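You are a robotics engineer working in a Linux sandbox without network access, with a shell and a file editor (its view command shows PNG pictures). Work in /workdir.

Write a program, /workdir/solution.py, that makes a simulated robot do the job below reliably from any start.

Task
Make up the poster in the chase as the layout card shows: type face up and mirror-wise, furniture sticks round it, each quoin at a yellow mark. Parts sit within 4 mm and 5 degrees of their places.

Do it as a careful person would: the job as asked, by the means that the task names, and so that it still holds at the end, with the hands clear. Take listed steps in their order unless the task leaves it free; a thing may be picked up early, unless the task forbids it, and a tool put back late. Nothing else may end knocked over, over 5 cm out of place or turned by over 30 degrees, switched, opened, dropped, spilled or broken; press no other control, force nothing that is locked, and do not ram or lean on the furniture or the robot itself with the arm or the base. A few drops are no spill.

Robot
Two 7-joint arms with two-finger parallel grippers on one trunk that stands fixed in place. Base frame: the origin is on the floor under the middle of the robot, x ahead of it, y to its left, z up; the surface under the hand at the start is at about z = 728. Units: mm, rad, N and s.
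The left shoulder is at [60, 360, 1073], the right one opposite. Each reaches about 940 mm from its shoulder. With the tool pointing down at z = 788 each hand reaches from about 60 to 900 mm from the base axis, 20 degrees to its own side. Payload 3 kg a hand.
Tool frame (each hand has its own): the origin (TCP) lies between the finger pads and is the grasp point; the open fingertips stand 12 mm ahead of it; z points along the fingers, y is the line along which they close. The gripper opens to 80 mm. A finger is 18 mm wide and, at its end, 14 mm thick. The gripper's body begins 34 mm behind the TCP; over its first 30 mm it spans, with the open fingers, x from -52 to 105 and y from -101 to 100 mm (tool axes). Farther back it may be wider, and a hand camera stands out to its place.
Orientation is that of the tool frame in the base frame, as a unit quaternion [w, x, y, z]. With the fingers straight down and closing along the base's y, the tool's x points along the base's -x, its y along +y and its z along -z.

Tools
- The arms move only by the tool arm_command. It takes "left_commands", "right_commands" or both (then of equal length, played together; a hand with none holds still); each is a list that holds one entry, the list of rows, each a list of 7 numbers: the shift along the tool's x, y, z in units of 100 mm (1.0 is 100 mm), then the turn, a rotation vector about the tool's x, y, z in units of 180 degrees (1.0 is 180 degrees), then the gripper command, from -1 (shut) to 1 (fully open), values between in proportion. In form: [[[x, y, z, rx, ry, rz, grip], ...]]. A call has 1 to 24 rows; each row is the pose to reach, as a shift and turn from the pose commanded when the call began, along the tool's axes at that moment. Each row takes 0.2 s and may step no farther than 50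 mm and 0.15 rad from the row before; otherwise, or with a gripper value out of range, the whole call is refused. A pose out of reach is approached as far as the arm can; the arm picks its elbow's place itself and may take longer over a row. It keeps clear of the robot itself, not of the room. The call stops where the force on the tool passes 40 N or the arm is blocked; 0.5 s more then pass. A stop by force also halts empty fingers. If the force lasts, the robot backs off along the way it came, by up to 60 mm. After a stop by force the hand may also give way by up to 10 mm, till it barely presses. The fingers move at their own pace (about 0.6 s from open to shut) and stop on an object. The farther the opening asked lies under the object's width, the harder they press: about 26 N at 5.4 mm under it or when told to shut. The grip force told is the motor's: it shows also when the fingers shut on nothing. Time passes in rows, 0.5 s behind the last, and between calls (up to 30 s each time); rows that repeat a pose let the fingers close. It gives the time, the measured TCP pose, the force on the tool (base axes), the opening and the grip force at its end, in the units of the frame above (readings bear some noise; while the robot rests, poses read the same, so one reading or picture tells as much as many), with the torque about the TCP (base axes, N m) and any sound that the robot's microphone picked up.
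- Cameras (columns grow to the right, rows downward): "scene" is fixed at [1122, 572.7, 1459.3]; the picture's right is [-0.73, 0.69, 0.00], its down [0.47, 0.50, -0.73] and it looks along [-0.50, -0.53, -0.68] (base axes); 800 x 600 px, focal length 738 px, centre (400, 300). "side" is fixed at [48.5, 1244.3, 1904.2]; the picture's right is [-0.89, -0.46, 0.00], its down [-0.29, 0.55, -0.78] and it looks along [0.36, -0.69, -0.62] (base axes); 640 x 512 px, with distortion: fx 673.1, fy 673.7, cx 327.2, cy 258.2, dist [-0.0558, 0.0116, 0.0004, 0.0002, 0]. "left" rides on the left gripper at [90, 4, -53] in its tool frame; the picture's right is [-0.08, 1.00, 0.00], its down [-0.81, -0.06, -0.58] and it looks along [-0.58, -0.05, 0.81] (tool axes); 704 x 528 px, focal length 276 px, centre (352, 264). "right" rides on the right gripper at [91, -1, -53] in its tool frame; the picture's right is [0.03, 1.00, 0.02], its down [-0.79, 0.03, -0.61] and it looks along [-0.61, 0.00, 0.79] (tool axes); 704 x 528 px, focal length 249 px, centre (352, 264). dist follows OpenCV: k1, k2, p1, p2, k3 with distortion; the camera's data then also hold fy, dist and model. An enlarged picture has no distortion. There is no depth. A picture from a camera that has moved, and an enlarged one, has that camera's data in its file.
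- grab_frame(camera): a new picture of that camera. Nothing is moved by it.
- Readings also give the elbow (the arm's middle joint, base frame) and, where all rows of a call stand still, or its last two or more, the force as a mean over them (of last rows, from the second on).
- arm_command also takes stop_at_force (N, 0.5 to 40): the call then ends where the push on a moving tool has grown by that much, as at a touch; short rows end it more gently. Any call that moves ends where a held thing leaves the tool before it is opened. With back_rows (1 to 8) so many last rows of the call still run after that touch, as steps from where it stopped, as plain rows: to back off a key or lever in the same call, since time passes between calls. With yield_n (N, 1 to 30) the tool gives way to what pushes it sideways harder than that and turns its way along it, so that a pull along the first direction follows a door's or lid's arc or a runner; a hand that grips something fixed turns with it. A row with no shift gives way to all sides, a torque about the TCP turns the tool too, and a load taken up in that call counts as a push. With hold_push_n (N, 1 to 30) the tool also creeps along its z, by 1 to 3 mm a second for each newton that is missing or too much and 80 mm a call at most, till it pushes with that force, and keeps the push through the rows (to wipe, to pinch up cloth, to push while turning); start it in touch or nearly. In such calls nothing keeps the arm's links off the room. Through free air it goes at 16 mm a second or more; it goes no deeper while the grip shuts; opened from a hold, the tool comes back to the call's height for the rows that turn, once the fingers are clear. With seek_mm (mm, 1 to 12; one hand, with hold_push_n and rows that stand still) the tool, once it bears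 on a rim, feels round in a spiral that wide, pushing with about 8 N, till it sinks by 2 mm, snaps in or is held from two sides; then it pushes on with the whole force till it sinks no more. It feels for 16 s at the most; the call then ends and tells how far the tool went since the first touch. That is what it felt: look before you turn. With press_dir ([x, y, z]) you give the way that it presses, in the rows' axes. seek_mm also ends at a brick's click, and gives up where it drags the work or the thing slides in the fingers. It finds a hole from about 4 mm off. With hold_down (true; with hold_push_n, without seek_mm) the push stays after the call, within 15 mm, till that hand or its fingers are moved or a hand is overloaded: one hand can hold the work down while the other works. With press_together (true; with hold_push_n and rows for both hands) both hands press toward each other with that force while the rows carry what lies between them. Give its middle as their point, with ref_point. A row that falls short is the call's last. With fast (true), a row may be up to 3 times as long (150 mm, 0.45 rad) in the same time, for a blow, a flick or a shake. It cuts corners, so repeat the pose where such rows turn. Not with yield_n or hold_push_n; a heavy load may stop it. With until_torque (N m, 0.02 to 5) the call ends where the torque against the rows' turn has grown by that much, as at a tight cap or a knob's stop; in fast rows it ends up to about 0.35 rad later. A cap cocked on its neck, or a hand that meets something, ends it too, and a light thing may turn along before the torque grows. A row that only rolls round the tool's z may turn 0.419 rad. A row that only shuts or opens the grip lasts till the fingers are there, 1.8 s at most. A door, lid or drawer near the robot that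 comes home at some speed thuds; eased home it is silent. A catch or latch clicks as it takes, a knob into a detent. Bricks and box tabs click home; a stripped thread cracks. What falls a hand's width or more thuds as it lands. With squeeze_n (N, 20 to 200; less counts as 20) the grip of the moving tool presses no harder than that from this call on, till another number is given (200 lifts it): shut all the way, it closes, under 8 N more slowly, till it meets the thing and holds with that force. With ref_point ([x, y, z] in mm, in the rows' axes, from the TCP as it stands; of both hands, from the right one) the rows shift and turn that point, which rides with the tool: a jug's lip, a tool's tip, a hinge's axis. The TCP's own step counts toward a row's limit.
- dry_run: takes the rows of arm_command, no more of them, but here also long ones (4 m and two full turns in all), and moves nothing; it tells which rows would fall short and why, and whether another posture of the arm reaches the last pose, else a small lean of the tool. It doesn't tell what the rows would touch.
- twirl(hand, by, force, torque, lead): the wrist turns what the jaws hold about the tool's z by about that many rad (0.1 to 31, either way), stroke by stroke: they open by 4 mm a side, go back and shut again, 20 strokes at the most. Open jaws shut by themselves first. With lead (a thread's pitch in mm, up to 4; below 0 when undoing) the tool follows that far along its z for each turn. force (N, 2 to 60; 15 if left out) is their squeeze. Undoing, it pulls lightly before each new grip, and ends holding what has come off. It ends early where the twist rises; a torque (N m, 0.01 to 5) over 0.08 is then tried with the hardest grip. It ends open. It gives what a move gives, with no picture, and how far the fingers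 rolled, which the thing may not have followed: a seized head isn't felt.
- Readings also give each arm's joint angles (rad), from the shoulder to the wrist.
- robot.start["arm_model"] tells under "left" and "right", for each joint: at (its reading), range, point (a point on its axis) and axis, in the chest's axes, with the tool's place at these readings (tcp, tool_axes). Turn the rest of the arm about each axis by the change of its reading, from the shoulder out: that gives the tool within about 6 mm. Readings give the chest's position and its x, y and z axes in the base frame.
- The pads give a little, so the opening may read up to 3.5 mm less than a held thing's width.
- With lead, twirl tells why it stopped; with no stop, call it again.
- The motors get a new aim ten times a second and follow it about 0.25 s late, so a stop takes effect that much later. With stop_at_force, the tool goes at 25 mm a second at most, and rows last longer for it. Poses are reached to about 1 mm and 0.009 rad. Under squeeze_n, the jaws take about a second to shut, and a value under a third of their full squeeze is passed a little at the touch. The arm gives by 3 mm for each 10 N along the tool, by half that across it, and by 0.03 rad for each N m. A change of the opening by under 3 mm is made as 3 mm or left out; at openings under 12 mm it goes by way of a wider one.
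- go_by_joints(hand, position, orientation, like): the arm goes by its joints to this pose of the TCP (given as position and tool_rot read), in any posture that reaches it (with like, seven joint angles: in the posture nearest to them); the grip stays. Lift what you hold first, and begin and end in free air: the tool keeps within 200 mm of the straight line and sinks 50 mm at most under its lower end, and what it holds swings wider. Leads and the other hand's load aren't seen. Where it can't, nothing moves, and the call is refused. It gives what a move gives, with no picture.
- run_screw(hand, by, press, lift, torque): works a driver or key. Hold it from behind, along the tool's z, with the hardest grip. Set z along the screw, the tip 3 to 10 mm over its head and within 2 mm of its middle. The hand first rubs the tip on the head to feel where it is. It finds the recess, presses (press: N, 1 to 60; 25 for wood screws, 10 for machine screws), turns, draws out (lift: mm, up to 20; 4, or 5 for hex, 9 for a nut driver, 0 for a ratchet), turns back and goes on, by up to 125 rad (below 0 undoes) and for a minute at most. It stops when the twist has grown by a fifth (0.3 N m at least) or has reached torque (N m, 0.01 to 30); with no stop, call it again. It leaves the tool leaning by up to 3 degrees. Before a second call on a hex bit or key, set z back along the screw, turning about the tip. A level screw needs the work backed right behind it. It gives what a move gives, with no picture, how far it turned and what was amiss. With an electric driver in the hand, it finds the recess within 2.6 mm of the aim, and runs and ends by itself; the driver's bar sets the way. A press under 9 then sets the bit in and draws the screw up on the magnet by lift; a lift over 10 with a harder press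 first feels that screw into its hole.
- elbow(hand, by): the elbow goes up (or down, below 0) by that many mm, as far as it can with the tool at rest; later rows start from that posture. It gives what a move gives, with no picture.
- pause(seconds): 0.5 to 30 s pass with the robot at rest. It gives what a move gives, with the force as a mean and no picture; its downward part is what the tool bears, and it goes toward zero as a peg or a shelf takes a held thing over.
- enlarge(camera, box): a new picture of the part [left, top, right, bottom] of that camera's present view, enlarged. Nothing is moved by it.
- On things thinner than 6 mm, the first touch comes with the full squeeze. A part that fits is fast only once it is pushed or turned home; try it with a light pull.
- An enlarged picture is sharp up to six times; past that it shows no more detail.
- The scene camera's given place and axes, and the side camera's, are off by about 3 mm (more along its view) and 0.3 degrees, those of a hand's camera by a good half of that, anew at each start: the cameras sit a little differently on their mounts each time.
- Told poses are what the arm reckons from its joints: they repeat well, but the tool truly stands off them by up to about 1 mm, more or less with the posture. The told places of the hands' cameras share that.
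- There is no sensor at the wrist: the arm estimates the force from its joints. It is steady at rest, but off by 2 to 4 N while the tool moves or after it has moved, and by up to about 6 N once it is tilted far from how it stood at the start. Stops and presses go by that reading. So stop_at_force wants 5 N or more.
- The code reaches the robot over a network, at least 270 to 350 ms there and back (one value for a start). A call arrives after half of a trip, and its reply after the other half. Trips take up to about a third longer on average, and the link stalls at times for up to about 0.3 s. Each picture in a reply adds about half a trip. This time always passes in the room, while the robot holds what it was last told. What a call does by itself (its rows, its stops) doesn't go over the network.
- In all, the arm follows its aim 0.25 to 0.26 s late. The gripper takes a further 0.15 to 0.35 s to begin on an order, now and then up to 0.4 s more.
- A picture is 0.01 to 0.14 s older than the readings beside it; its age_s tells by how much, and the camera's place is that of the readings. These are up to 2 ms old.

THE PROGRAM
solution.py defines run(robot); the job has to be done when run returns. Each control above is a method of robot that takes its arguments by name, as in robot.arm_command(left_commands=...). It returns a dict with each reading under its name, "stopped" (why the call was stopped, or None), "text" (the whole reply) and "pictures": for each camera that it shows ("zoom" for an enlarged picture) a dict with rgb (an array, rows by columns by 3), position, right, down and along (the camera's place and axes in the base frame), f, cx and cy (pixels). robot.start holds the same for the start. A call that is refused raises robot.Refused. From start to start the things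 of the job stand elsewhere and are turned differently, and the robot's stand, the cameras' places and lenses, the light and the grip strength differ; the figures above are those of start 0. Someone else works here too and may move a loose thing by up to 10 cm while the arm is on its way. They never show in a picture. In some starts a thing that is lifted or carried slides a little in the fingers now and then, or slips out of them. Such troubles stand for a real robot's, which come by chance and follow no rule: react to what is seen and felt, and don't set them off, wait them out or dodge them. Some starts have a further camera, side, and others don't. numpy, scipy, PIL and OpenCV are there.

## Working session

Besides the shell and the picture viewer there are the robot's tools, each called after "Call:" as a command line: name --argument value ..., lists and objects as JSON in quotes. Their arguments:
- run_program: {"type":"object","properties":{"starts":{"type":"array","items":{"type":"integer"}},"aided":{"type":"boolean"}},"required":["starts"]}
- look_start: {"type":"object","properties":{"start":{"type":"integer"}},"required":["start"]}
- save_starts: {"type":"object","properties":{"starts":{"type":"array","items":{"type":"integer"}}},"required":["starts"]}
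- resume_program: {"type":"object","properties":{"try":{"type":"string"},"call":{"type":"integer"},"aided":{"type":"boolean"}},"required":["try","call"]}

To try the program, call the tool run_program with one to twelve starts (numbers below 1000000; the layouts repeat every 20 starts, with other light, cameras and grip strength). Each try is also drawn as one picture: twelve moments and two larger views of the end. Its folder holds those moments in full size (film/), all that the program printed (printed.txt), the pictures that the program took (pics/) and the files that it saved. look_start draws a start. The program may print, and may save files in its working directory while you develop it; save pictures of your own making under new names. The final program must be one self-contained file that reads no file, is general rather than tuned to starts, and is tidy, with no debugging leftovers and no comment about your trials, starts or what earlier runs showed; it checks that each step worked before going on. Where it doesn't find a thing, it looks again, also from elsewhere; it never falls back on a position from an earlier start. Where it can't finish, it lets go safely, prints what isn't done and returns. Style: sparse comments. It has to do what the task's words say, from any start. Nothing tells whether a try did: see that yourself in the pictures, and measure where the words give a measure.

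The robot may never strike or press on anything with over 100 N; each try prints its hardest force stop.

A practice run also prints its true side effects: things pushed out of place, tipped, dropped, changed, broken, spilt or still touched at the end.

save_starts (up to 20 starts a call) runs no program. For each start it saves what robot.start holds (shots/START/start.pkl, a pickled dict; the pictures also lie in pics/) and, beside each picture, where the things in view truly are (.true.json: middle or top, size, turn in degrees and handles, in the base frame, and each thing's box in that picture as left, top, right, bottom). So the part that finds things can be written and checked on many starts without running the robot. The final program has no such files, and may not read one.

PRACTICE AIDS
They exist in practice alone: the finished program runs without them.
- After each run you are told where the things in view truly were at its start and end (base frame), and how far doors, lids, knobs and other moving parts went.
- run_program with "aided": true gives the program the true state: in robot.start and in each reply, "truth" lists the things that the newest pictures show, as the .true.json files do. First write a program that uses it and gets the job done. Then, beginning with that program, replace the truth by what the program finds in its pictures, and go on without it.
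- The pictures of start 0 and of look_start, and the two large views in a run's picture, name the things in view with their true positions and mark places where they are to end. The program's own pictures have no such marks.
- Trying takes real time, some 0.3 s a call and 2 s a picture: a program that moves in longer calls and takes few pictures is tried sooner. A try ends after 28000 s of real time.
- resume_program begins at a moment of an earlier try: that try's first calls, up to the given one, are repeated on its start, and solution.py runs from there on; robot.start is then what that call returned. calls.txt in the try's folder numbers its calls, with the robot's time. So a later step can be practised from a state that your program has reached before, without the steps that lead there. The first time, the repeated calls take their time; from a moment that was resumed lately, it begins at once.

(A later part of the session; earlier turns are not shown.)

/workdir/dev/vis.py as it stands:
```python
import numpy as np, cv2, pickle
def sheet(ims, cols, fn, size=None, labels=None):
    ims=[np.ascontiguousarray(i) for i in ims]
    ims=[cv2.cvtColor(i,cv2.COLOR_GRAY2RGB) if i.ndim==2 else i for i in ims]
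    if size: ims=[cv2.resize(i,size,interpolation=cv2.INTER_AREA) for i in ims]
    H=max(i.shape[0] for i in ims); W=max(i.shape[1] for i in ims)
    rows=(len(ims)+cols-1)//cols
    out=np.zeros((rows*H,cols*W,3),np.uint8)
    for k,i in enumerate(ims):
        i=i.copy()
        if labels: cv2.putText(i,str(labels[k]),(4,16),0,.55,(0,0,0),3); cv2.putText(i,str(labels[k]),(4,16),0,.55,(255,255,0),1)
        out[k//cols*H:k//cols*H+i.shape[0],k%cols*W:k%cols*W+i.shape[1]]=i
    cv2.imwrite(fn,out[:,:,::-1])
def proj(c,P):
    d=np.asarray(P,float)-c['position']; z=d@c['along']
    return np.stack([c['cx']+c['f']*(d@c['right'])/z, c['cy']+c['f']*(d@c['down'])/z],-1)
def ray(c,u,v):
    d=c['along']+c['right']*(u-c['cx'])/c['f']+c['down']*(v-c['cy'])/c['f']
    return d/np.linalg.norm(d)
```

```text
poster letter i over 13 w 41.2 21.6 (array([ 0.68,  0.76, 10.61]), 0, 41.2) (array([ 0.73,  1.  , 10.9 ]), 0, 41.2)
      down at [-0.2 -0.1 -0.2] 41.2
poster letter p over 13 w 41.2 22.0 (array([ 0.29,  0.13, 10.9 ]), 0, 41.2) (array([ 0.31, -0.21, 10.3 ]), 0, 41.2)
      down at [0.2 0.1 0.2] 41.2
star ornament over 8 w 41.0 22.3 (array([-1.16,  0.21, 16.  ]), 0, 41.0) (array([-0.9, -0. , 15.7]), 0, 41.0)
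      down at [ 0.1 -0.8 -0.1] 41.0
poster letter e over 13 w 41.2 21.7 (array([ 0.6 ,  0.18, 10.2 ]), 0, 41.2) (array([ 1.13,  0.14, 10.7 ]), 0, 41.2)
      down at [ 0.1  0.3 -0.4] 41.2
poster letter l over 8 w 41.0 22.6 (array([ 0.32,  0.17, 16.1 ]), 0, 41.0) (array([ 0.18,  0.52, 14.9 ]), 0, 41.0)
      down at [ 0.1 -0.3  0. ] 41.0
wide furniture stick over 8 w 20.3 22.2 (array([ 0.18,  0.13, 12.8 ]), 0, 20.3) (array([ 0.92, -1.55, 12.41]), 0, 20.3)
      down at [ 0.2 -0.2  0.5] 20.3
poster letter t over 13 w 41.2 21.2 (array([ 1.  ,  0.03, 10.5 ]), 0, 41.2) (array([ 1.07, -1.2 , 10.6 ]), 0, 41.2)
      down at [ 0.   0.1 -0.4] 41.2
poster letter r over 8 w 41.0 21.9 (array([-0.14, -0.18, 15.4 ]), 0, 41.0) (array([-0.05, -0.76, 15.7 ]), 0, 41.0)
      down at [0.3 0.4 0.1] 41.0
thick brass rule over 13 w 5.8 21.7 (array([-0.21, -0.36, 10.9 ]), 0, 5.8) (array([ 1.04, -0.43, 10.8 ]), 0, 5.8)
      down at [ 0.7 -0.3  0.5] 5.8
narrow furniture stick over 8 w 12.2 21.4 (array([ 0.03,  0.35, 13.  ]), 0, 12.2) (array([ 1.55,  0.12, 12.81]), 0, 12.2)
      down at [0.5 0.  0.3] 12.2
narrow furniture stick over 13 w 12.4 22.0 (array([-0.21, -0.62,  6.9 ]), 0, 12.4) (array([-0.1 , -0.08,  6.9 ]), 0, 12.4)
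      down at [-0.1  0.4 -0.3] 12.4
poster quoin over 8 w 15.7 21.9 (array([-0.1 , -0.61, 12.9 ]), 0, 15.7) (array([-0.2 , -0.14, 13.4 ]), 1, 15.7)
      down at [ 0.3  0.3 -0.1] 15.7

start 9: the program ran to its end; ended at 368 s after 212 calls; force stops 0; side effects: none; picture: runs/006_start9/film.png
truly, at the start (base frame, mm): wide furniture stick middle [749.0, -246.0, 743.0], turned 76.0 degrees; wide furniture stick middle [590.0, -221.0, 743.0], turned 102.0 degrees; poster letter t middle [428.0, 267.0, 747.0], turned 170.0 degrees; poster letter n middle [432.0, 201.0, 747.0], turned -129.0 degrees; poster letter i middle [670.0, 329.0, 747.0], turned -144.0 degrees; poster letter r middle [601.0, 167.0, 747.0], turned 69.0 degrees; poster letter p middle [408.0, 431.0, 747.0], turned 136.0 degrees; star ornament middle [532.0, 152.0, 747.0], turned -179.0 degrees; poster letter e middle [737.0, 292.0, 747.0], turned -40.0 degrees; poster letter l middle [588.0, 312.0, 747.0], turned -30.0 degrees; poster letter a middle [438.0, -176.0, 747.0], turned 54.0 degrees; poster letter s middle [476.0, -256.0, 747.0], turned -107.0 degrees; thick brass rule middle [534.0, -244.0, 747.0], turned 105.0 degrees; narrow furniture stick middle [647.0, -272.0, 743.0], turned 85.0 degrees; narrow furniture stick middle [437.0, 26.0, 743.0], turned -60.0 degrees; poster quoin middle [524.0, 348.0, 744.0], turned -37.0 degrees
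truly, at the end (base frame, mm): wide furniture stick middle [749.0, -246.0, 743.0], turned 76.0 degrees; wide furniture stick middle [591.0, -222.0, 743.0], turned 102.0 degrees; poster letter t middle [428.0, 267.0, 747.0], turned 170.0 degrees; poster letter n middle [433.0, 202.0, 747.0], turned -129.0 degrees; poster letter i middle [670.0, 329.0, 747.0], turned -144.0 degrees; poster letter r middle [601.0, 167.0, 747.0], turned 69.0 degrees; poster letter p middle [443.0, 387.0, 747.0], turned 135.0 degrees; star ornament middle [533.0, 152.0, 747.0], turned -179.0 degrees; poster letter e middle [737.0, 292.0, 747.0], turned -40.0 degrees; poster letter l middle [588.0, 312.0, 747.0], turned -30.0 degrees; poster letter a middle [438.0, -175.0, 747.0], turned 54.0 degrees; poster letter s middle [475.0, -256.0, 747.0], turned -107.0 degrees; thick brass rule middle [535.0, -244.0, 747.0], turned 106.0 degrees; narrow furniture stick middle [648.0, -273.0, 743.0], turned 85.0 degrees; narrow furniture stick middle [438.0, 25.0, 743.0], turned -60.0 degrees; poster quoin middle [525.0, 348.0, 744.0], turned -37.0 degrees
blocked poster letter t
poster letter n over 8 w 41.2 23.0 (array([ 0.21,  0.25, 14.5 ]), 0, 41.2) (array([-0.87, -0.42, 15.3 ]), 0, 41.2)
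      down at [0.5 0.5 4.3] 41.2
poster letter i over 13 w 41.2 23.1 (array([-0.52,  0.02,  9.8 ]), 0, 41.2) (array([-0.08, -0.14, 10.4 ]), 0, 41.2)
      down at [ 0.  -0.1  0.2] 41.2
poster letter r over 8 w 41.2 22.7 (array([ 0.28,  0.47, 15.  ]), 0, 41.2) (array([ 0.07,  0.08, 15.4 ]), 0, 41.2)
      down at [ 0.9 -0.1  0.1] 41.2
poster letter p over 13 w 0.0 17.9 (array([-55.8 ,  -6.97,  54.05]), 0, 0.0) (array([ 367.04, -156.66,   54.7 ]), 0, 0.0)
LOST None None
star ornament over 8 w 40.9 22.8 (array([-0.17,  0.03, 15.5 ]), 0, 40.9) (array([ 0.56,  0.28, 15.3 ]), 0, 40.9)
      down at [0.3 0.3 0.3] 40.9
poster letter l over 8 w 41.2 23.0 (array([-0.11,  0.57, 14.7 ]), 0, 41.2) (array([ 0.36, -0.32, 14.2 ]), 0, 41.2)
      down at [ 0.1 -0.3 -0.5] 41.2
narrow furniture stick over 13 w 12.6 23.0 (array([-1.25, -0.02,  7.  ]), 0, 12.6) (array([-0.6 , -0.22,  6.6 ]), 0, 12.6)
      down at [ 0.2 -0.2  0.2] 12.6
poster quoin over 8 w 15.7 22.6 (array([ 0.19, -0.16, 12.  ]), 0, 15.7) (array([-0.76,  0.7 , 13.5 ]), 1, 15.7)
      down at [ 0.6 -0.2  1.9] 15.7
wide furniture stick over 8 w 20.2 22.7 (array([ 1.55, -0.03, 11.2 ]), 0, 20.2) (array([ 1.2 ,  0.37, 11.1 ]), 0, 20.2)
      down at [ 0.9  0.2 -0.2] 20.2
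poster letter a over 13 w 41.2 22.8 (array([-0.2 ,  0.63, 10.5 ]), 0, 41.2) (array([-0.19,  0.44,  9.8 ]), 0, 41.2)
      down at [ 0.7 -0.3 -0.2] 41.2
poster letter s over 8 w 40.9 23.2 (array([ 0.56,  0.67, 15.5 ]), 0, 40.9) (array([-0.4,  0.4, 14.4]), 0, 40.9)
      down at [0.6 0.2 0.4] 40.9
thick brass rule over 13 w 5.6 22.8 (array([-0.15, -0.9 ,  8.8 ]), 0, 5.6) (array([0.9 , 0.08, 9.  ]), 0, 5.6)
      down at [ 0.7  0.1 -0.1] 5.6
narrow furniture stick over 8 w 12.3 23.2 (array([ 0.86,  0.33, 11.6 ]), 0, 12.3) (array([ 1.66,  0.14, 10.89]), 0, 12.3)
      down at [ 0.8 -0.3  0.1] 12.3

start 10: the program ran to its end; ended at 372 s after 206 calls; force stops 1, the hardest at 40 N; side effects: none; picture: runs/006_start10/film.png
truly, at the start (base frame, mm): wide furniture stick middle [734.0, -128.0, 738.0], turned -83.0 degrees; wide furniture stick middle [650.0, -173.0, 738.0], turned -113.0 degrees; poster letter t middle [554.0, -355.0, 742.0], turned 154.0 degrees; poster letter n middle [460.0, 255.0, 742.0], turned -116.0 degrees; poster letter i middle [717.0, 269.0, 742.0], turned 51.0 degrees; poster letter r middle [562.0, 319.0, 742.0], turned 61.0 degrees; poster letter p middle [589.0, 428.0, 742.0], turned -9.0 degrees; star ornament middle [552.0, 247.0, 742.0], turned 68.0 degrees; poster letter e middle [457.0, 315.0, 742.0], turned 2.0 degrees; poster letter l middle [648.0, 202.0, 742.0], turned 65.0 degrees; poster letter a middle [466.0, 459.0, 742.0], turned -11.0 degrees; poster letter s middle [444.0, 25.0, 742.0], turned -13.0 degrees; thick brass rule middle [595.0, -188.0, 742.0], turned -94.0 degrees; narrow furniture stick middle [542.0, -232.0, 738.0], turned -90.0 degrees; narrow furniture stick middle [425.0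, -199.0, 738.0], turned -92.0 degrees; poster quoin middle [417.0, -66.0, 739.0], turned -157.0 degrees
truly, at the end (base frame, mm): wide furniture stick middle [734.0, -128.0, 738.0], turned -83.0 degrees; wide furniture stick middle [638.0, -224.0, 738.0], turned -113.0 degrees; poster letter t middle [555.0, -356.0, 742.0], turned 154.0 degrees; poster letter n middle [460.0, 254.0, 742.0], turned -116.0 degrees; poster letter i middle [717.0, 269.0, 742.0], turned 51.0 degrees; poster letter r middle [562.0, 319.0, 742.0], turned 61.0 degrees; poster letter p middle [589.0, 428.0, 742.0], turned -9.0 degrees; star ornament middle [553.0, 246.0, 742.0], turned 68.0 degrees; poster letter e middle [457.0, 315.0, 742.0], turned 2.0 degrees; poster letter l middle [649.0, 202.0, 742.0], turned 65.0 degrees; poster letter a middle [466.0, 459.0, 742.0], turned -11.0 degrees; poster letter s middle [444.0, 25.0, 742.0], turned -13.0 degrees; thick brass rule middle [595.0, -188.0, 742.0], turned -94.0 degrees; narrow furniture stick middle [542.0, -232.0, 738.0], turned -90.0 degrees; narrow furniture stick middle [426.0, -199.0, 738.0], turned -92.0 degrees; poster quoin middle [418.0, -66.0, 739.0], turned -157.0 degrees
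t 40 N']
   !! 312.6 ['stops so far: 1, the hardest at 40 N']
narrow furniture stick over 8 w 12.2 43.3 (array([ 0.18,  0.45, 12.  ]), 0, 12.2) (array([ 0.49, -0.55, 11.1 ]), 0, 12.2)
   !! 315.6 ['stops so far: 1, the hardest at 40 N']
   !! 316.8 ['stops so far: 1, the hardest at 40 N']
   !! 319.5 ['stops so far: 1, the hardest at 40 N', "stopped in row 8 (right hand): the force on the tool changed by as much as was asked; the commanded pose now lies on the row's line, as far along as the tool got"]
      down at [0.1 0.8 0.3] 12.2
   !! 321.0 ['stops so far: 1, the hardest at 40 N']
   !! 322.2 ['stops so far: 1, the hardest at 40 N']
   !! 324.1 ['stops so far: 1, the hardest at 40 N']
   !! 326.3 ['stops so far: 1, the hardest at 40 N']
   !! 328.3 ['stops so far: 1, the hardest at 40 N']
   !! 330.2 ['stops so far: 1, the hardest at 40 N']
   !! 331.8 ['stops so far: 1, the hardest at 40 N']
   !! 335.2 ['stops so far: 1, the hardest at 40 N']
narrow furniture stick over 13 w 12.2 43.3 (array([-0.53, -0.01,  6.5 ]), 0, 12.2) (array([-0.71, -0.21,  7.  ]), 0, 12.2)
   !! 338.4 ['stops so far: 1, the hardest at 40 N']
   !! 339.6 ['stops so far: 1, the hardest at 40 N']
   !! 342.3 ['stops so far: 1, the hardest at 40 N', "stopped in row 8 (right hand): the force on the tool changed by as much as was asked; the commanded pose now lies on the row's line, as far along as the tool got"]
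      down at [0.2 0.  0.2] 12.2
   !! 343.9 ['stops so far: 1, the hardest at 40 N']
   !! 345.2 ['stops so far: 1, the hardest at 40 N']
   !! 348.0 ['stops so far: 1, the hardest at 40 N']
   !! 350.3 ['stops so far: 1, the hardest at 40 N']
   !! 351.9 ['stops so far: 1, the hardest at 40 N']
   !! 353.8 ['stops so far: 1, the hardest at 40 N']
   !! 355.4 ['stops so far: 1, the hardest at 40 N']
   !! 358.8 ['stops so far: 1, the hardest at 40 N']
poster quoin over 8 w 15.4 42.6 (array([-0.29,  0.3 , 11.3 ]), 0, 15.4) (array([ 0.62, -0.65, 11.4 ]), 0, 15.4)
   !! 361.9 ['stops so far: 1, the hardest at 40 N']
   !! 363.2 ['stops so far: 1, the hardest at 40 N']
   !! 365.9 ['stops so far: 1, the hardest at 40 N', "stopped in row 8 (right hand): the force on the tool changed by as much as was asked; the commanded pose now lies on the row's line, as far along as the tool got"]
      down at [ 0.6  0.3 -0.4] 15.4
   !! 367.6 ['stops so far: 1, the hardest at 40 N']
   !! 368.8 ['stops so far: 1, the hardest at 40 N']
   !! 371.8 ['stops so far: 1, the hardest at 40 N']

start 11: the program ran to its end; ended at 348 s after 204 calls; force stops 1, the hardest at 40 N; side effects: none; picture: runs/006_start11/film.png
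truly, at the start (base frame, mm): wide furniture stick middle [705.0, -180.0, 729.0], turned 83.0 degrees; wide furniture stick middle [526.0, -398.0, 729.0], turned 48.0 degrees; poster letter t middle [433.0, -249.0, 732.0], turned 166.0 degrees; poster letter n middle [627.0, 386.0, 732.0], turned 44.0 degrees; poster letter i middle [470.0, 184.0, 732.0], turned -66.0 degrees; poster letter r middle [465.0, 249.0, 732.0], turned 75.0 degrees; poster letter p middle [461.0, 414.0, 732.0], turned -92.0 degrees; star ornament middle [416.0, 344.0, 732.0], turned 108.0 degrees; poster letter e middle [627.0, 225.0, 732.0], turned 112.0 degrees; poster letter l middle [544.0, 297.0, 732.0], turned 83.0 degrees; poster letter a middle [724.0, 329.0, 732.0], turned -86.0 degrees; poster letter s middle [709.0, 117.0, 732.0], turned -108.0 degrees; thick brass rule middle [623.0, -203.0, 732.0], turned 95.0 degrees; narrow furniture stick middle [556.0, -233.0, 729.0], turned -77.0 degrees; narrow furniture stick middle [501.0, -228.0, 729.0], turned -78.0 degrees; poster quoin middle [395.0, -87.0, 729.0], turned 75.0 degrees
truly, at the end (base frame, mm): wide furniture stick middle [705.0, -180.0, 729.0], turned 83.0 degrees; wide furniture stick middle [526.0, -399.0, 729.0], turned 48.0 degrees; poster letter t middle [432.0, -248.0, 732.0], turned 166.0 degrees; poster letter n middle [627.0, 386.0, 732.0], turned 44.0 degrees; poster letter i middle [470.0, 184.0, 732.0], turned -66.0 degrees; poster letter r middle [513.0, 162.0, 732.0], turned 95.0 degrees; poster letter p middle [461.0, 414.0, 732.0], turned -92.0 degrees; star ornament middle [416.0, 344.0, 732.0], turned 108.0 degrees; poster letter e middle [627.0, 226.0, 732.0], turned 112.0 degrees; poster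 letter l middle [576.0, 94.0, 740.0], turned -115.0 degrees; poster letter a middle [724.0, 329.0, 732.0], turned -86.0 degrees; poster letter s middle [709.0, 117.0, 732.0], turned -108.0 degrees; thick brass rule middle [624.0, -204.0, 732.0], turned 95.0 degrees; narrow furniture stick middle [556.0, -233.0, 729.0], turned -77.0 degrees; narrow furniture stick middle [501.0, -228.0, 729.0], turned -78.0 degrees; poster quoin middle [395.0, -86.0, 729.0], turned 75.0 degrees
']
   !! 293.6 ['stops so far: 1, the hardest at 40 N']
narrow furniture stick over 8 w 12.3 25.3 (array([-0.23, -0.25, 11.1 ]), 0, 12.3) (array([ 0.37,  0.36, 11.3 ]), 0, 12.3)
   !! 296.4 ['stops so far: 1, the hardest at 40 N']
   !! 297.6 ['stops so far: 1, the hardest at 40 N']
   !! 300.2 ['stops so far: 1, the hardest at 40 N', "stopped in row 8 (right hand): the force on the tool changed by as much as was asked; the commanded pose now lies on the row's line, as far along as the tool got"]
      down at [ 0.3 -0.2 -0.8] 12.3
   !! 301.8 ['stops so far: 1, the hardest at 40 N']
   !! 303.0 ['stops so far: 1, the hardest at 40 N']
   !! 304.4 ['stops so far: 1, the hardest at 40 N']
   !! 306.0 ['stops so far: 1, the hardest at 40 N']
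   !! 307.8 ['stops so far: 1, the hardest at 40 N']
   !! 309.6 ['stops so far: 1, the hardest at 40 N']
   !! 311.2 ['stops so far: 1, the hardest at 40 N']
   !! 314.2 ['stops so far: 1, the hardest at 40 N']
narrow furniture stick over 13 w 12.5 25.3 (array([-0.28, -0.44,  6.8 ]), 0, 12.5) (array([-0.01,  0.23,  7.1 ]), 0, 12.3)
   !! 317.2 ['stops so far: 1, the hardest at 40 N']
   !! 318.4 ['stops so far: 1, the hardest at 40 N']
   !! 321.0 ['stops so far: 1, the hardest at 40 N', "stopped in row 8 (right hand): the force on the tool changed by as much as was asked; the commanded pose now lies on the row's line, as far along as the tool got"]
      down at [ 0.6 -0.7  0. ] 12.3
   !! 322.6 ['stops so far: 1, the hardest at 40 N']
   !! 323.9 ['stops so far: 1, the hardest at 40 N']
   !! 325.9 ['stops so far: 1, the hardest at 40 N']
   !! 328.1 ['stops so far: 1, the hardest at 40 N']
   !! 329.6 ['stops so far: 1, the hardest at 40 N']
   !! 331.4 ['stops so far: 1, the hardest at 40 N']
   !! 333.0 ['stops so far: 1, the hardest at 40 N']
   !! 335.9 ['stops so far: 1, the hardest at 40 N']
poster quoin over 8 w 15.6 25.0 (array([-0.6 ,  0.35, 13.5 ]), 0, 15.6) (array([-0.62,  0.12, 13.6 ]), 0, 15.6)
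   !! 338.5 ['stops so far: 1, the hardest at 40 N']
   !! 339.7 ['stops so far: 1, the hardest at 40 N']
   !! 342.2 ['stops so far: 1, the hardest at 40 N', "stopped in row 8 (right hand): the force on the tool changed by as much as was asked; the commanded pose now lies on the row's line, as far along as the tool got"]
      down at [ 1.1 -0.1  0.5] 15.6
   !! 343.6 ['stops so far: 1, the hardest at 40 N']
   !! 344.8 ['stops so far: 1, the hardest at 40 N']
   !! 347.8 ['stops so far: 1, the hardest at 40 N']

start 12: the program ran to its end; ended at 419 s after 229 calls; force stops 0; side effects: none; picture: runs/006_start12/film.png
truly, at the start (base frame, mm): wide furniture stick middle [771.0, -263.0, 728.0], turned -85.0 degrees; wide furniture stick middle [536.0, -292.0, 728.0], turned 101.0 degrees; poster letter t middle [463.0, 283.0, 732.0], turned 81.0 degrees; poster letter n middle [671.0, 320.0, 732.0], turned 7.0 degrees; poster letter i middle [460.0, -257.0, 732.0], turned -18.0 degrees; poster letter r middle [655.0, 205.0, 732.0], turned 175.0 degrees; poster letter p middle [581.0, 179.0, 732.0], turned -110.0 degrees; star ornament middle [441.0, -200.0, 732.0], turned 4.0 degrees; poster letter e middle [476.0, 197.0, 732.0], turned 3.0 degrees; poster letter l middle [491.0, 101.0, 732.0], turned -28.0 degrees; poster letter a middle [544.0, 341.0, 732.0], turned -86.0 degrees; poster letter s middle [652.0, 144.0, 732.0], turned 112.0 degrees; thick brass rule middle [639.0, -274.0, 732.0], turned -87.0 degrees; narrow furniture stick middle [678.0, -298.0, 728.0], turned 84.0 degrees; narrow furniture stick middle [571.0, -258.0, 728.0], turned -85.0 degrees; poster quoin middle [484.0, 1.0, 729.0], turned 90.0 degrees
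truly, at the end (base frame, mm): wide furniture stick middle [771.0, -263.0, 728.0], turned -85.0 degrees; wide furniture stick middle [536.0, -292.0, 728.0], turned 101.0 degrees; poster letter t middle [463.0, 282.0, 732.0], turned 81.0 degrees; poster letter n middle [672.0, 320.0, 732.0], turned 7.0 degrees; poster letter i middle [460.0, -257.0, 732.0], turned -18.0 degrees; poster letter r middle [656.0, 206.0, 732.0], turned 175.0 degrees; poster letter p middle [581.0, 179.0, 732.0], turned -110.0 degrees; star ornament middle [441.0, -199.0, 732.0], turned 4.0 degrees; poster letter e middle [475.0, 197.0, 732.0], turned 3.0 degrees; poster letter l middle [491.0, 101.0, 732.0], turned -28.0 degrees; poster letter a middle [544.0, 341.0, 732.0], turned -86.0 degrees; poster letter s middle [652.0, 143.0, 732.0], turned 112.0 degrees; thick brass rule middle [640.0, -274.0, 732.0], turned -87.0 degrees; narrow furniture stick middle [678.0, -297.0, 728.0], turned 84.0 degrees; narrow furniture stick middle [571.0, -258.0, 728.0], turned -85.0 degrees; poster quoin middle [484.0, 0.0, 729.0], turned 90.0 degrees
poster letter t over 13 w 41.1 35.8 (array([ 0.03, -0.72,  9.9 ]), 0, 41.1) (array([0.2 , 0.27, 9.9 ]), 0, 41.1)
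      down at [ 0.8 -1.   0.1] 41.1
poster letter n over 8 w 41.1 36.1 (array([-1.24,  0.49, 15.  ]), 0, 41.1) (array([-0.7 ,  0.26, 14.2 ]), 0, 41.1)
      down at [ 0.5  0.2 -0.3] 41.1
poster letter r over 8 w 41.1 35.5 (array([-0.58,  0.62, 15.3 ]), 0, 41.1) (array([ 0.14,  0.54, 15.  ]), 0, 41.1)
      down at [0.2 0.3 0.3] 41.1
poster letter p over 13 w 41.1 35.7 (array([ 0.04,  0.19, 10.1 ]), 0, 41.1) (array([0.51, 0.59, 9.8 ]), 0, 41.1)
      down at [ 0.  -0.5  0.2] 41.1
poster letter e over 13 w 41.1 35.9 (array([ 0.62,  0.05, 10.1 ]), 0, 41.1) (array([ 0.61, -0.01,  9.8 ]), 0, 41.1)
      down at [-0.2  0.1  0.2] 41.1
poster letter l over 8 w 40.8 36.0 (array([ 0.98,  0.47, 17.6 ]), 0, 40.8) (array([ 0.7, -0.7, 16.8]), 0, 40.8)
      down at [ 0.5 -0.2  2.3] 40.8
poster letter a over 13 w 41.1 36.2 (array([ 0.15, -0.18,  9.6 ]), 0, 41.1) (array([0.23, 0.07, 9.4 ]), 0, 41.1)
      down at [ 0.1  0.1 -0.1] 41.1
poster letter s over 8 w 41.1 36.2 (array([-0.84, -0.64, 14.9 ]), 0, 41.1) (array([-0.04,  0.  , 14.  ]), 0, 41.1)
      down at [-0.2 -0.9 -0.4] 41.1
poster quoin over 8 w 15.3 36.2 (array([-1.22,  0.45, 11.8 ]), 0, 15.3) (array([-0.88, -0.29, 12.  ]), 0, 15.3)
      down at [ 0.5 -0.4 -0.2] 15.3
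blocked wide furniture stick
poster letter i over 13 w 41.1 35.7 (array([-0.28, -0.31,  9.9 ]), 0, 41.1) (array([-0.16, -0.06,  9.5 ]), 1, 41.1)
      down at [-0.1 -0.3  0.3] 41.1
star ornament over 8 w 40.8 36.3 (array([-0.24,  0.52, 15.2 ]), 0, 40.8) (array([-0.1 , -0.08, 14.8 ]), 0, 40.8)
      down at [0.  0.7 0.3] 40.8
thick brass rule over 13 w 5.4 36.3 (array([-0.25, -0.23, 10.3 ]), 0, 5.4) (array([-0.22, -0.5 ,  9.  ]), 0, 5.4)
      down at [ 0.8 -0.1  0. ] 5.4
narrow furniture stick over 8 w 12.2 35.9 (array([-0.38,  0.05, 11.1 ]), 0, 12.2) (array([ 0.15,  0.58, 10.9 ]), 0, 12.2)
      down at [-0.3  0.6 -0.4] 12.2
narrow furniture stick over 13 w 12.2 35.5 (array([ 0.45, -0.27,  6.6 ]), 0, 12.2) (array([-0.05, -0.29,  6.6 ]), 0, 12.2)
      down at [ 0.1  0.1 -0.3] 12.2
```

```bash
cd /workdir; for s in 0 10 11; do echo == $s; grep -v "N'\]$" runs/006_start$s/printed.txt | grep -v "as much as" | grep -A2 "passed its limit\|left the tool" | cut -c1-250; grep "passed its limit\|left the tool" runs/006_start$s/printed.txt | cut -c1-250; done; cat >> dev/vis.py <<'E'
def load(run):
    L=pickle.load(open(f'/workdir/runs/{run}/log.pkl','rb'))
    for l in L:
        if 'cam' in l: l['cam']['rgb']=cv2.imdecode(l['cam']['rgb'],1)
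    return L
E
python3 -c "
import sys; sys.path.insert(0,'dev')
from vis import *
ims=[];lab=[]
for s in (1,3,4,5,11):
    for l in load(f'006_start{s}'):
        if l['tag']=='lost': ims.append(l['cam']['rgb']);lab.append(s)
sheet(ims,4,'tmp/a.png',(400,300),lab)
L=load('006_start5')
sheet([l['cam']['rgb'] for l in L if l['tag'] in ('survey','chase')][:9],3,'tmp/b.png',(563,422))
"; du -sh runs; df -h . | tail -1
```

```text
== 0
   !! 176.9 ['stops so far: 1, the hardest at 40 N', 'stopped in row 8 (left hand): the force on the tool passed its limit at 40 N (the readings are from after the stop); the commanded pose is now the measured one']
      down at [0.9 0.1 0.3] 40.9
poster letter e over 13 w 41.2 25.8 (array([ 0.21,  0.25, 10.2 ]), 0, 41.2) (array([-0.27, -0.6 , 10.5 ]), 0, 41.2)
   !! 176.9 ['stops so far: 1, the hardest at 40 N', 'stopped in row 8 (left hand): the force on the tool passed its limit at 40 N (the readings are from after the stop); the commanded pose is now the measured one']
== 10
   !! 100.8 ['stops so far: 1, the hardest at 40 N', 'stopped in row 8 (left hand): the force on the tool passed its limit at 40 N (the readings are from after the stop); the commanded pose is now the measured one']
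      down at [ 0.  -0.5  0.1] 40.6
poster letter p over 13 w 41.0 43.1 (array([-0.08, -0.11, 10.3 ]), 0, 41.0) (array([ 1.05, -0.3 ,  9.29]), 1, 41.0)
   !! 100.8 ['stops so far: 1, the hardest at 40 N', 'stopped in row 8 (left hand): the force on the tool passed its limit at 40 N (the readings are from after the stop); the commanded pose is now the measured one']
== 11
   !! 117.6 ['stopped in row 5 (left hand): the held thing left the tool; the commanded pose is now the measured one']
poster letter r over 8 w 41.0 25.4 (array([ 0.09, -0.36, 15.7 ]), 0, 41.0) (array([ 41.  , -33.76,  61.07]), 0, 0.0)
LOST None stopped in row 5 (left hand): the held thing left the tool; the commanded pose is now the measured one
poster letter p over 13 w 41.2 24.8 (array([ 0.8, -0. , 11. ]), 0, 41.2) (array([ 0.31, -0.62, 11.  ]), 0, 41.2)
      down at [0.  0.1 0.2] 41.2
--
   !! 163.3 ['stops so far: 1, the hardest at 40 N', 'stopped in row 8 (left hand): the force on the tool passed its limit at 40 N (the readings are from after the stop); the commanded pose is now the measured one']
      down at [-0.1 -0.2 -0.1] 41.0
poster letter e over 13 w 41.2 25.1 (array([ 0.22, -0.53, 11.1 ]), 0, 41.2) (array([-0.2 , -0.14, 10.5 ]), 0, 41.2)
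--
   !! 202.1 ['stops so far: 1, the hardest at 40 N', 'stopped in row 5 (left hand): the held thing left the tool; the commanded pose is now the measured one']
LOST stopped in row 5 (left hand): the held thing left the tool; the commanded pose is now the measured one
wide furniture stick over 8 w 20.3 25.1 (array([ 0.28, -0.1 , 11.8 ]), 0, 20.3) (array([ 0.5 ,  0.67, 12.3 ]), 0, 20.3)
      down at [ 0.2 -0.6 -0.1] 20.3
   !! 117.6 ['stopped in row 5 (left hand): the held thing left the tool; the commanded pose is now the measured one']
LOST None stopped in row 5 (left hand): the held thing left the tool; the commanded pose is now the measured one
   !! 163.3 ['stops so far: 1, the hardest at 40 N', 'stopped in row 8 (left hand): the force on the tool passed its limit at 40 N (the readings are from after the stop); the commanded pose is now the measured one']
   !! 202.1 ['stops so far: 1, the hardest at 40 N', 'stopped in row 5 (left hand): the held thing left the tool; the commanded pose is now the measured one']
LOST stopped in row 5 (left hand): the held thing left the tool; the commanded pose is now the measured one
677M	runs
/dev/vda        252G  2.2G   79G   3% /
```

View /workdir/tmp/a.png

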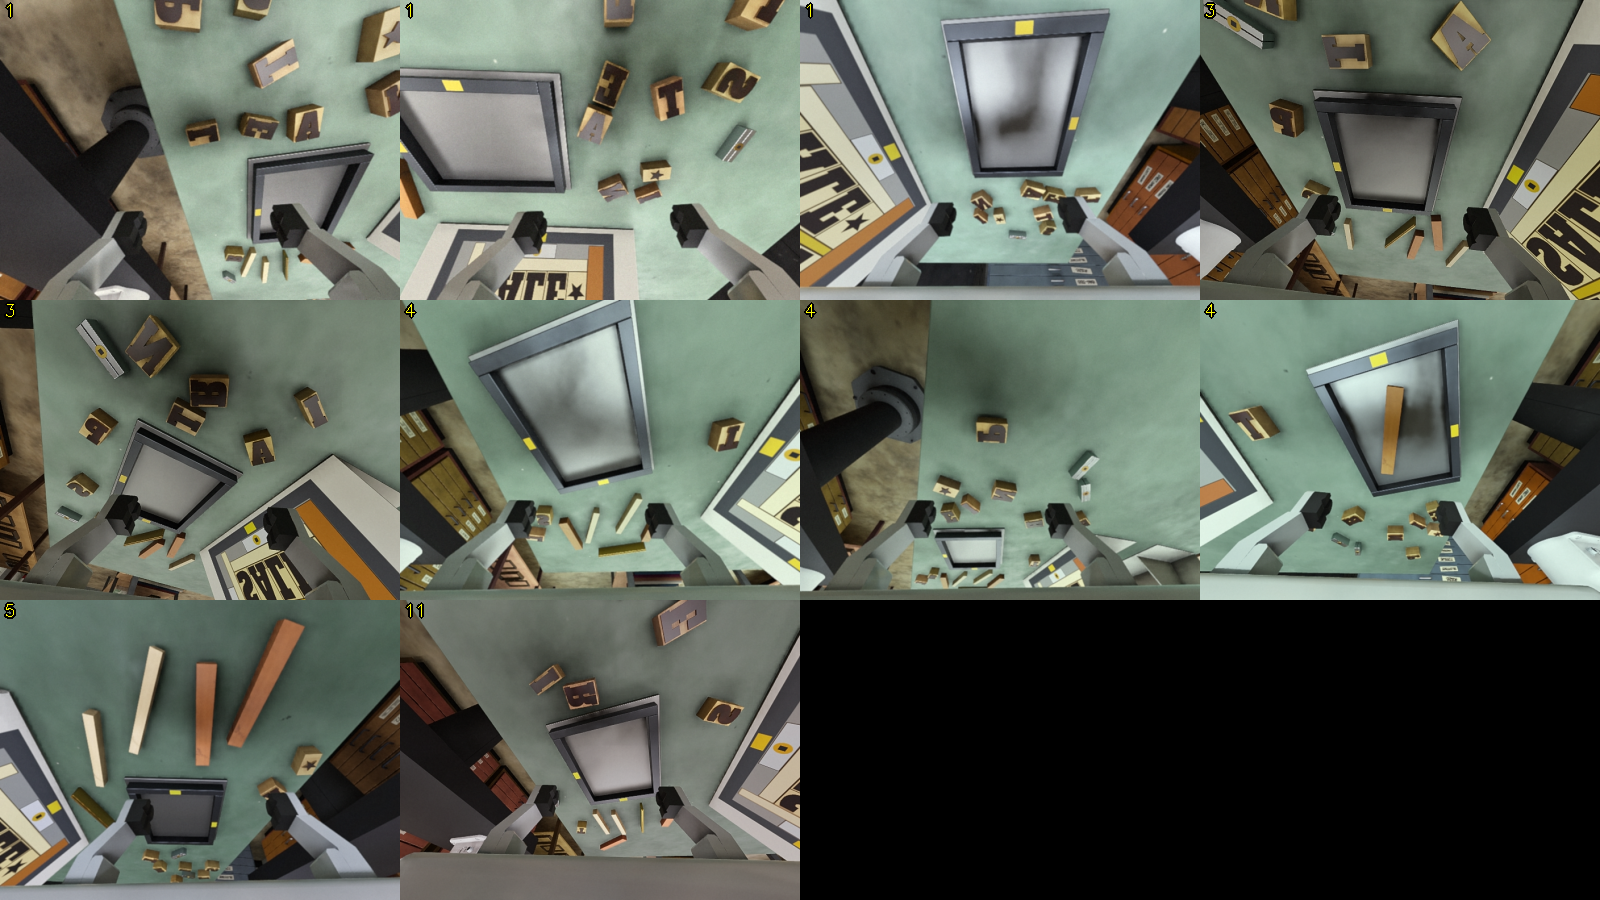

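View /workdir/tmp/b.png

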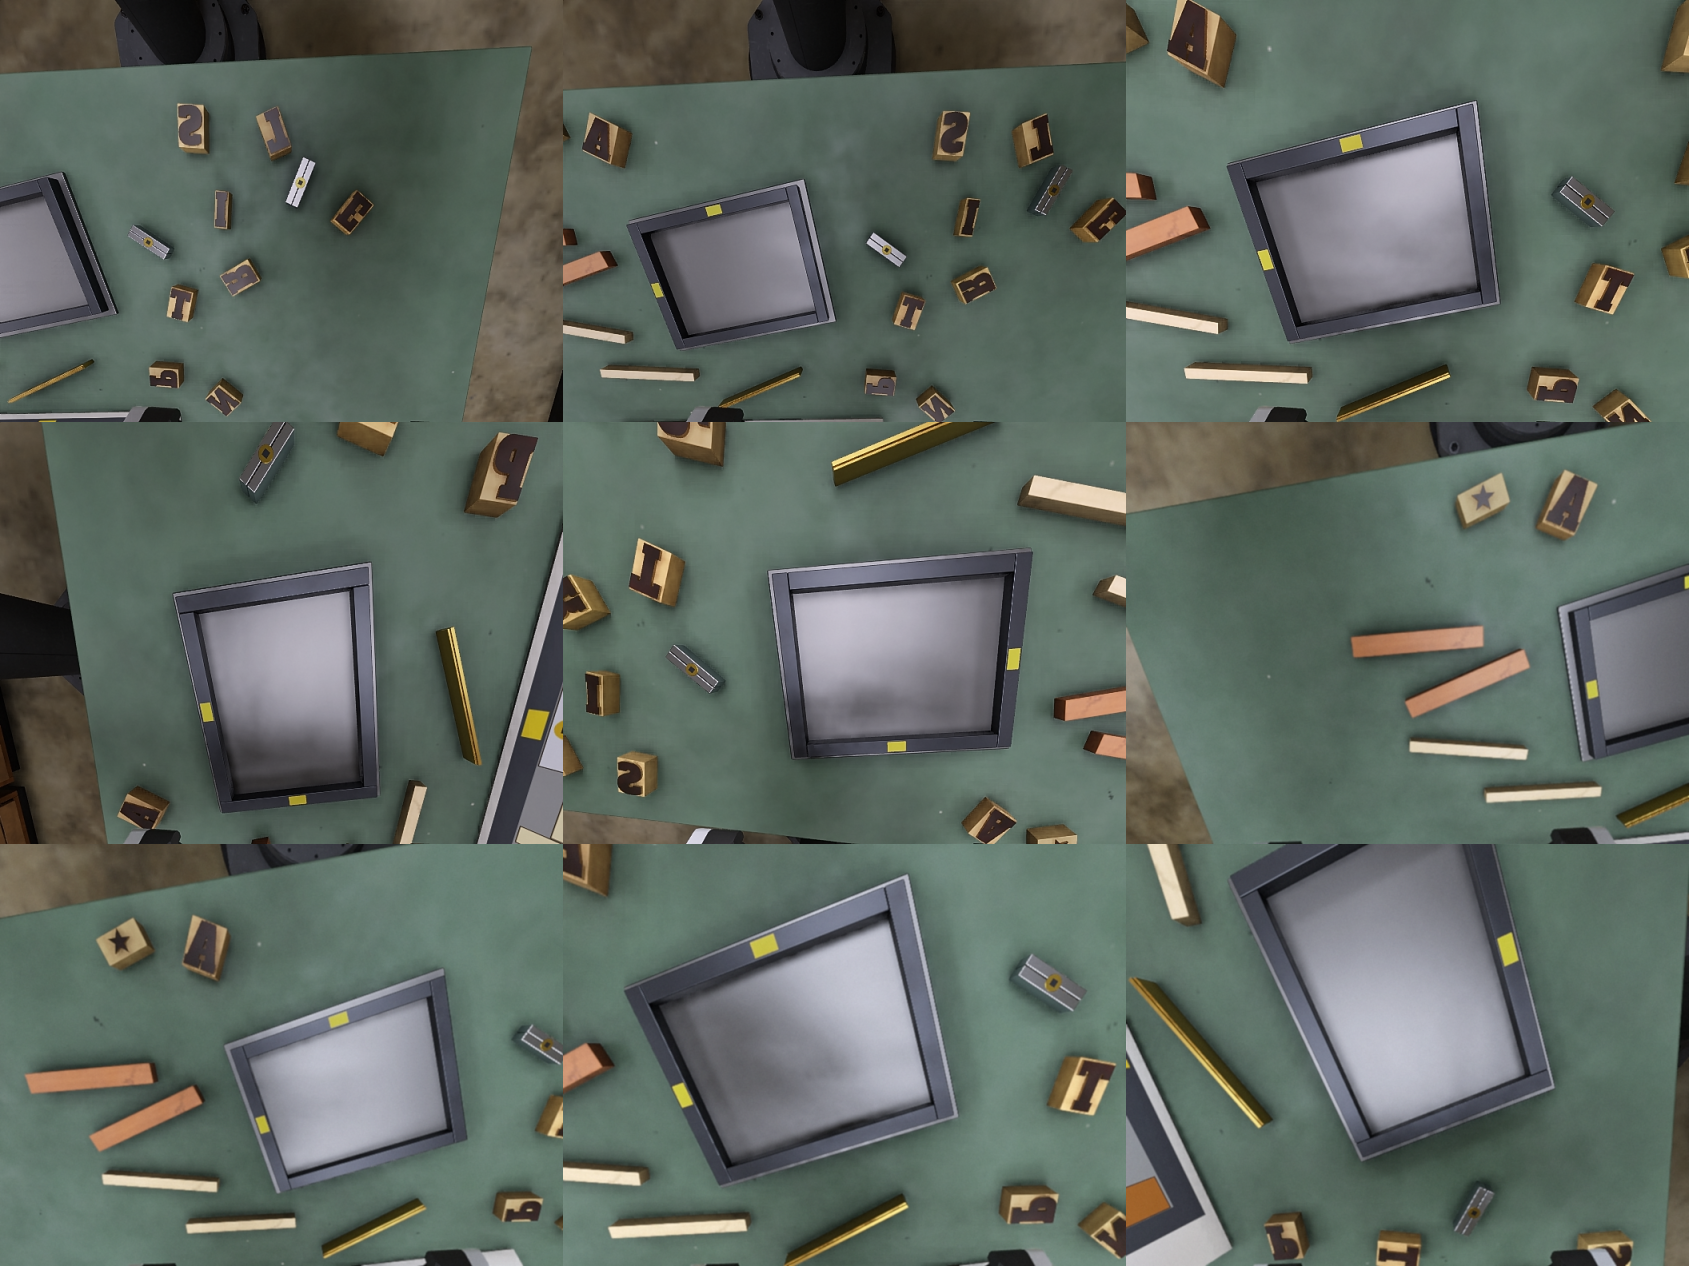

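```bash
cd /workdir; python3 -c "
import sys; sys.path.insert(0,'dev')
from vis import *
L=load('006_start7')
ims=[]
for tag in ('pre','held2'):
  for n in ('letter r','quoin','rule','narrow'):
    ims.append([l for l in L if l['tag']==tag and n in l['name']][0]['cam']['rgb'])
sheet(ims,4,'tmp/a.png',(469,352))
"
```

```text
(no output)
```

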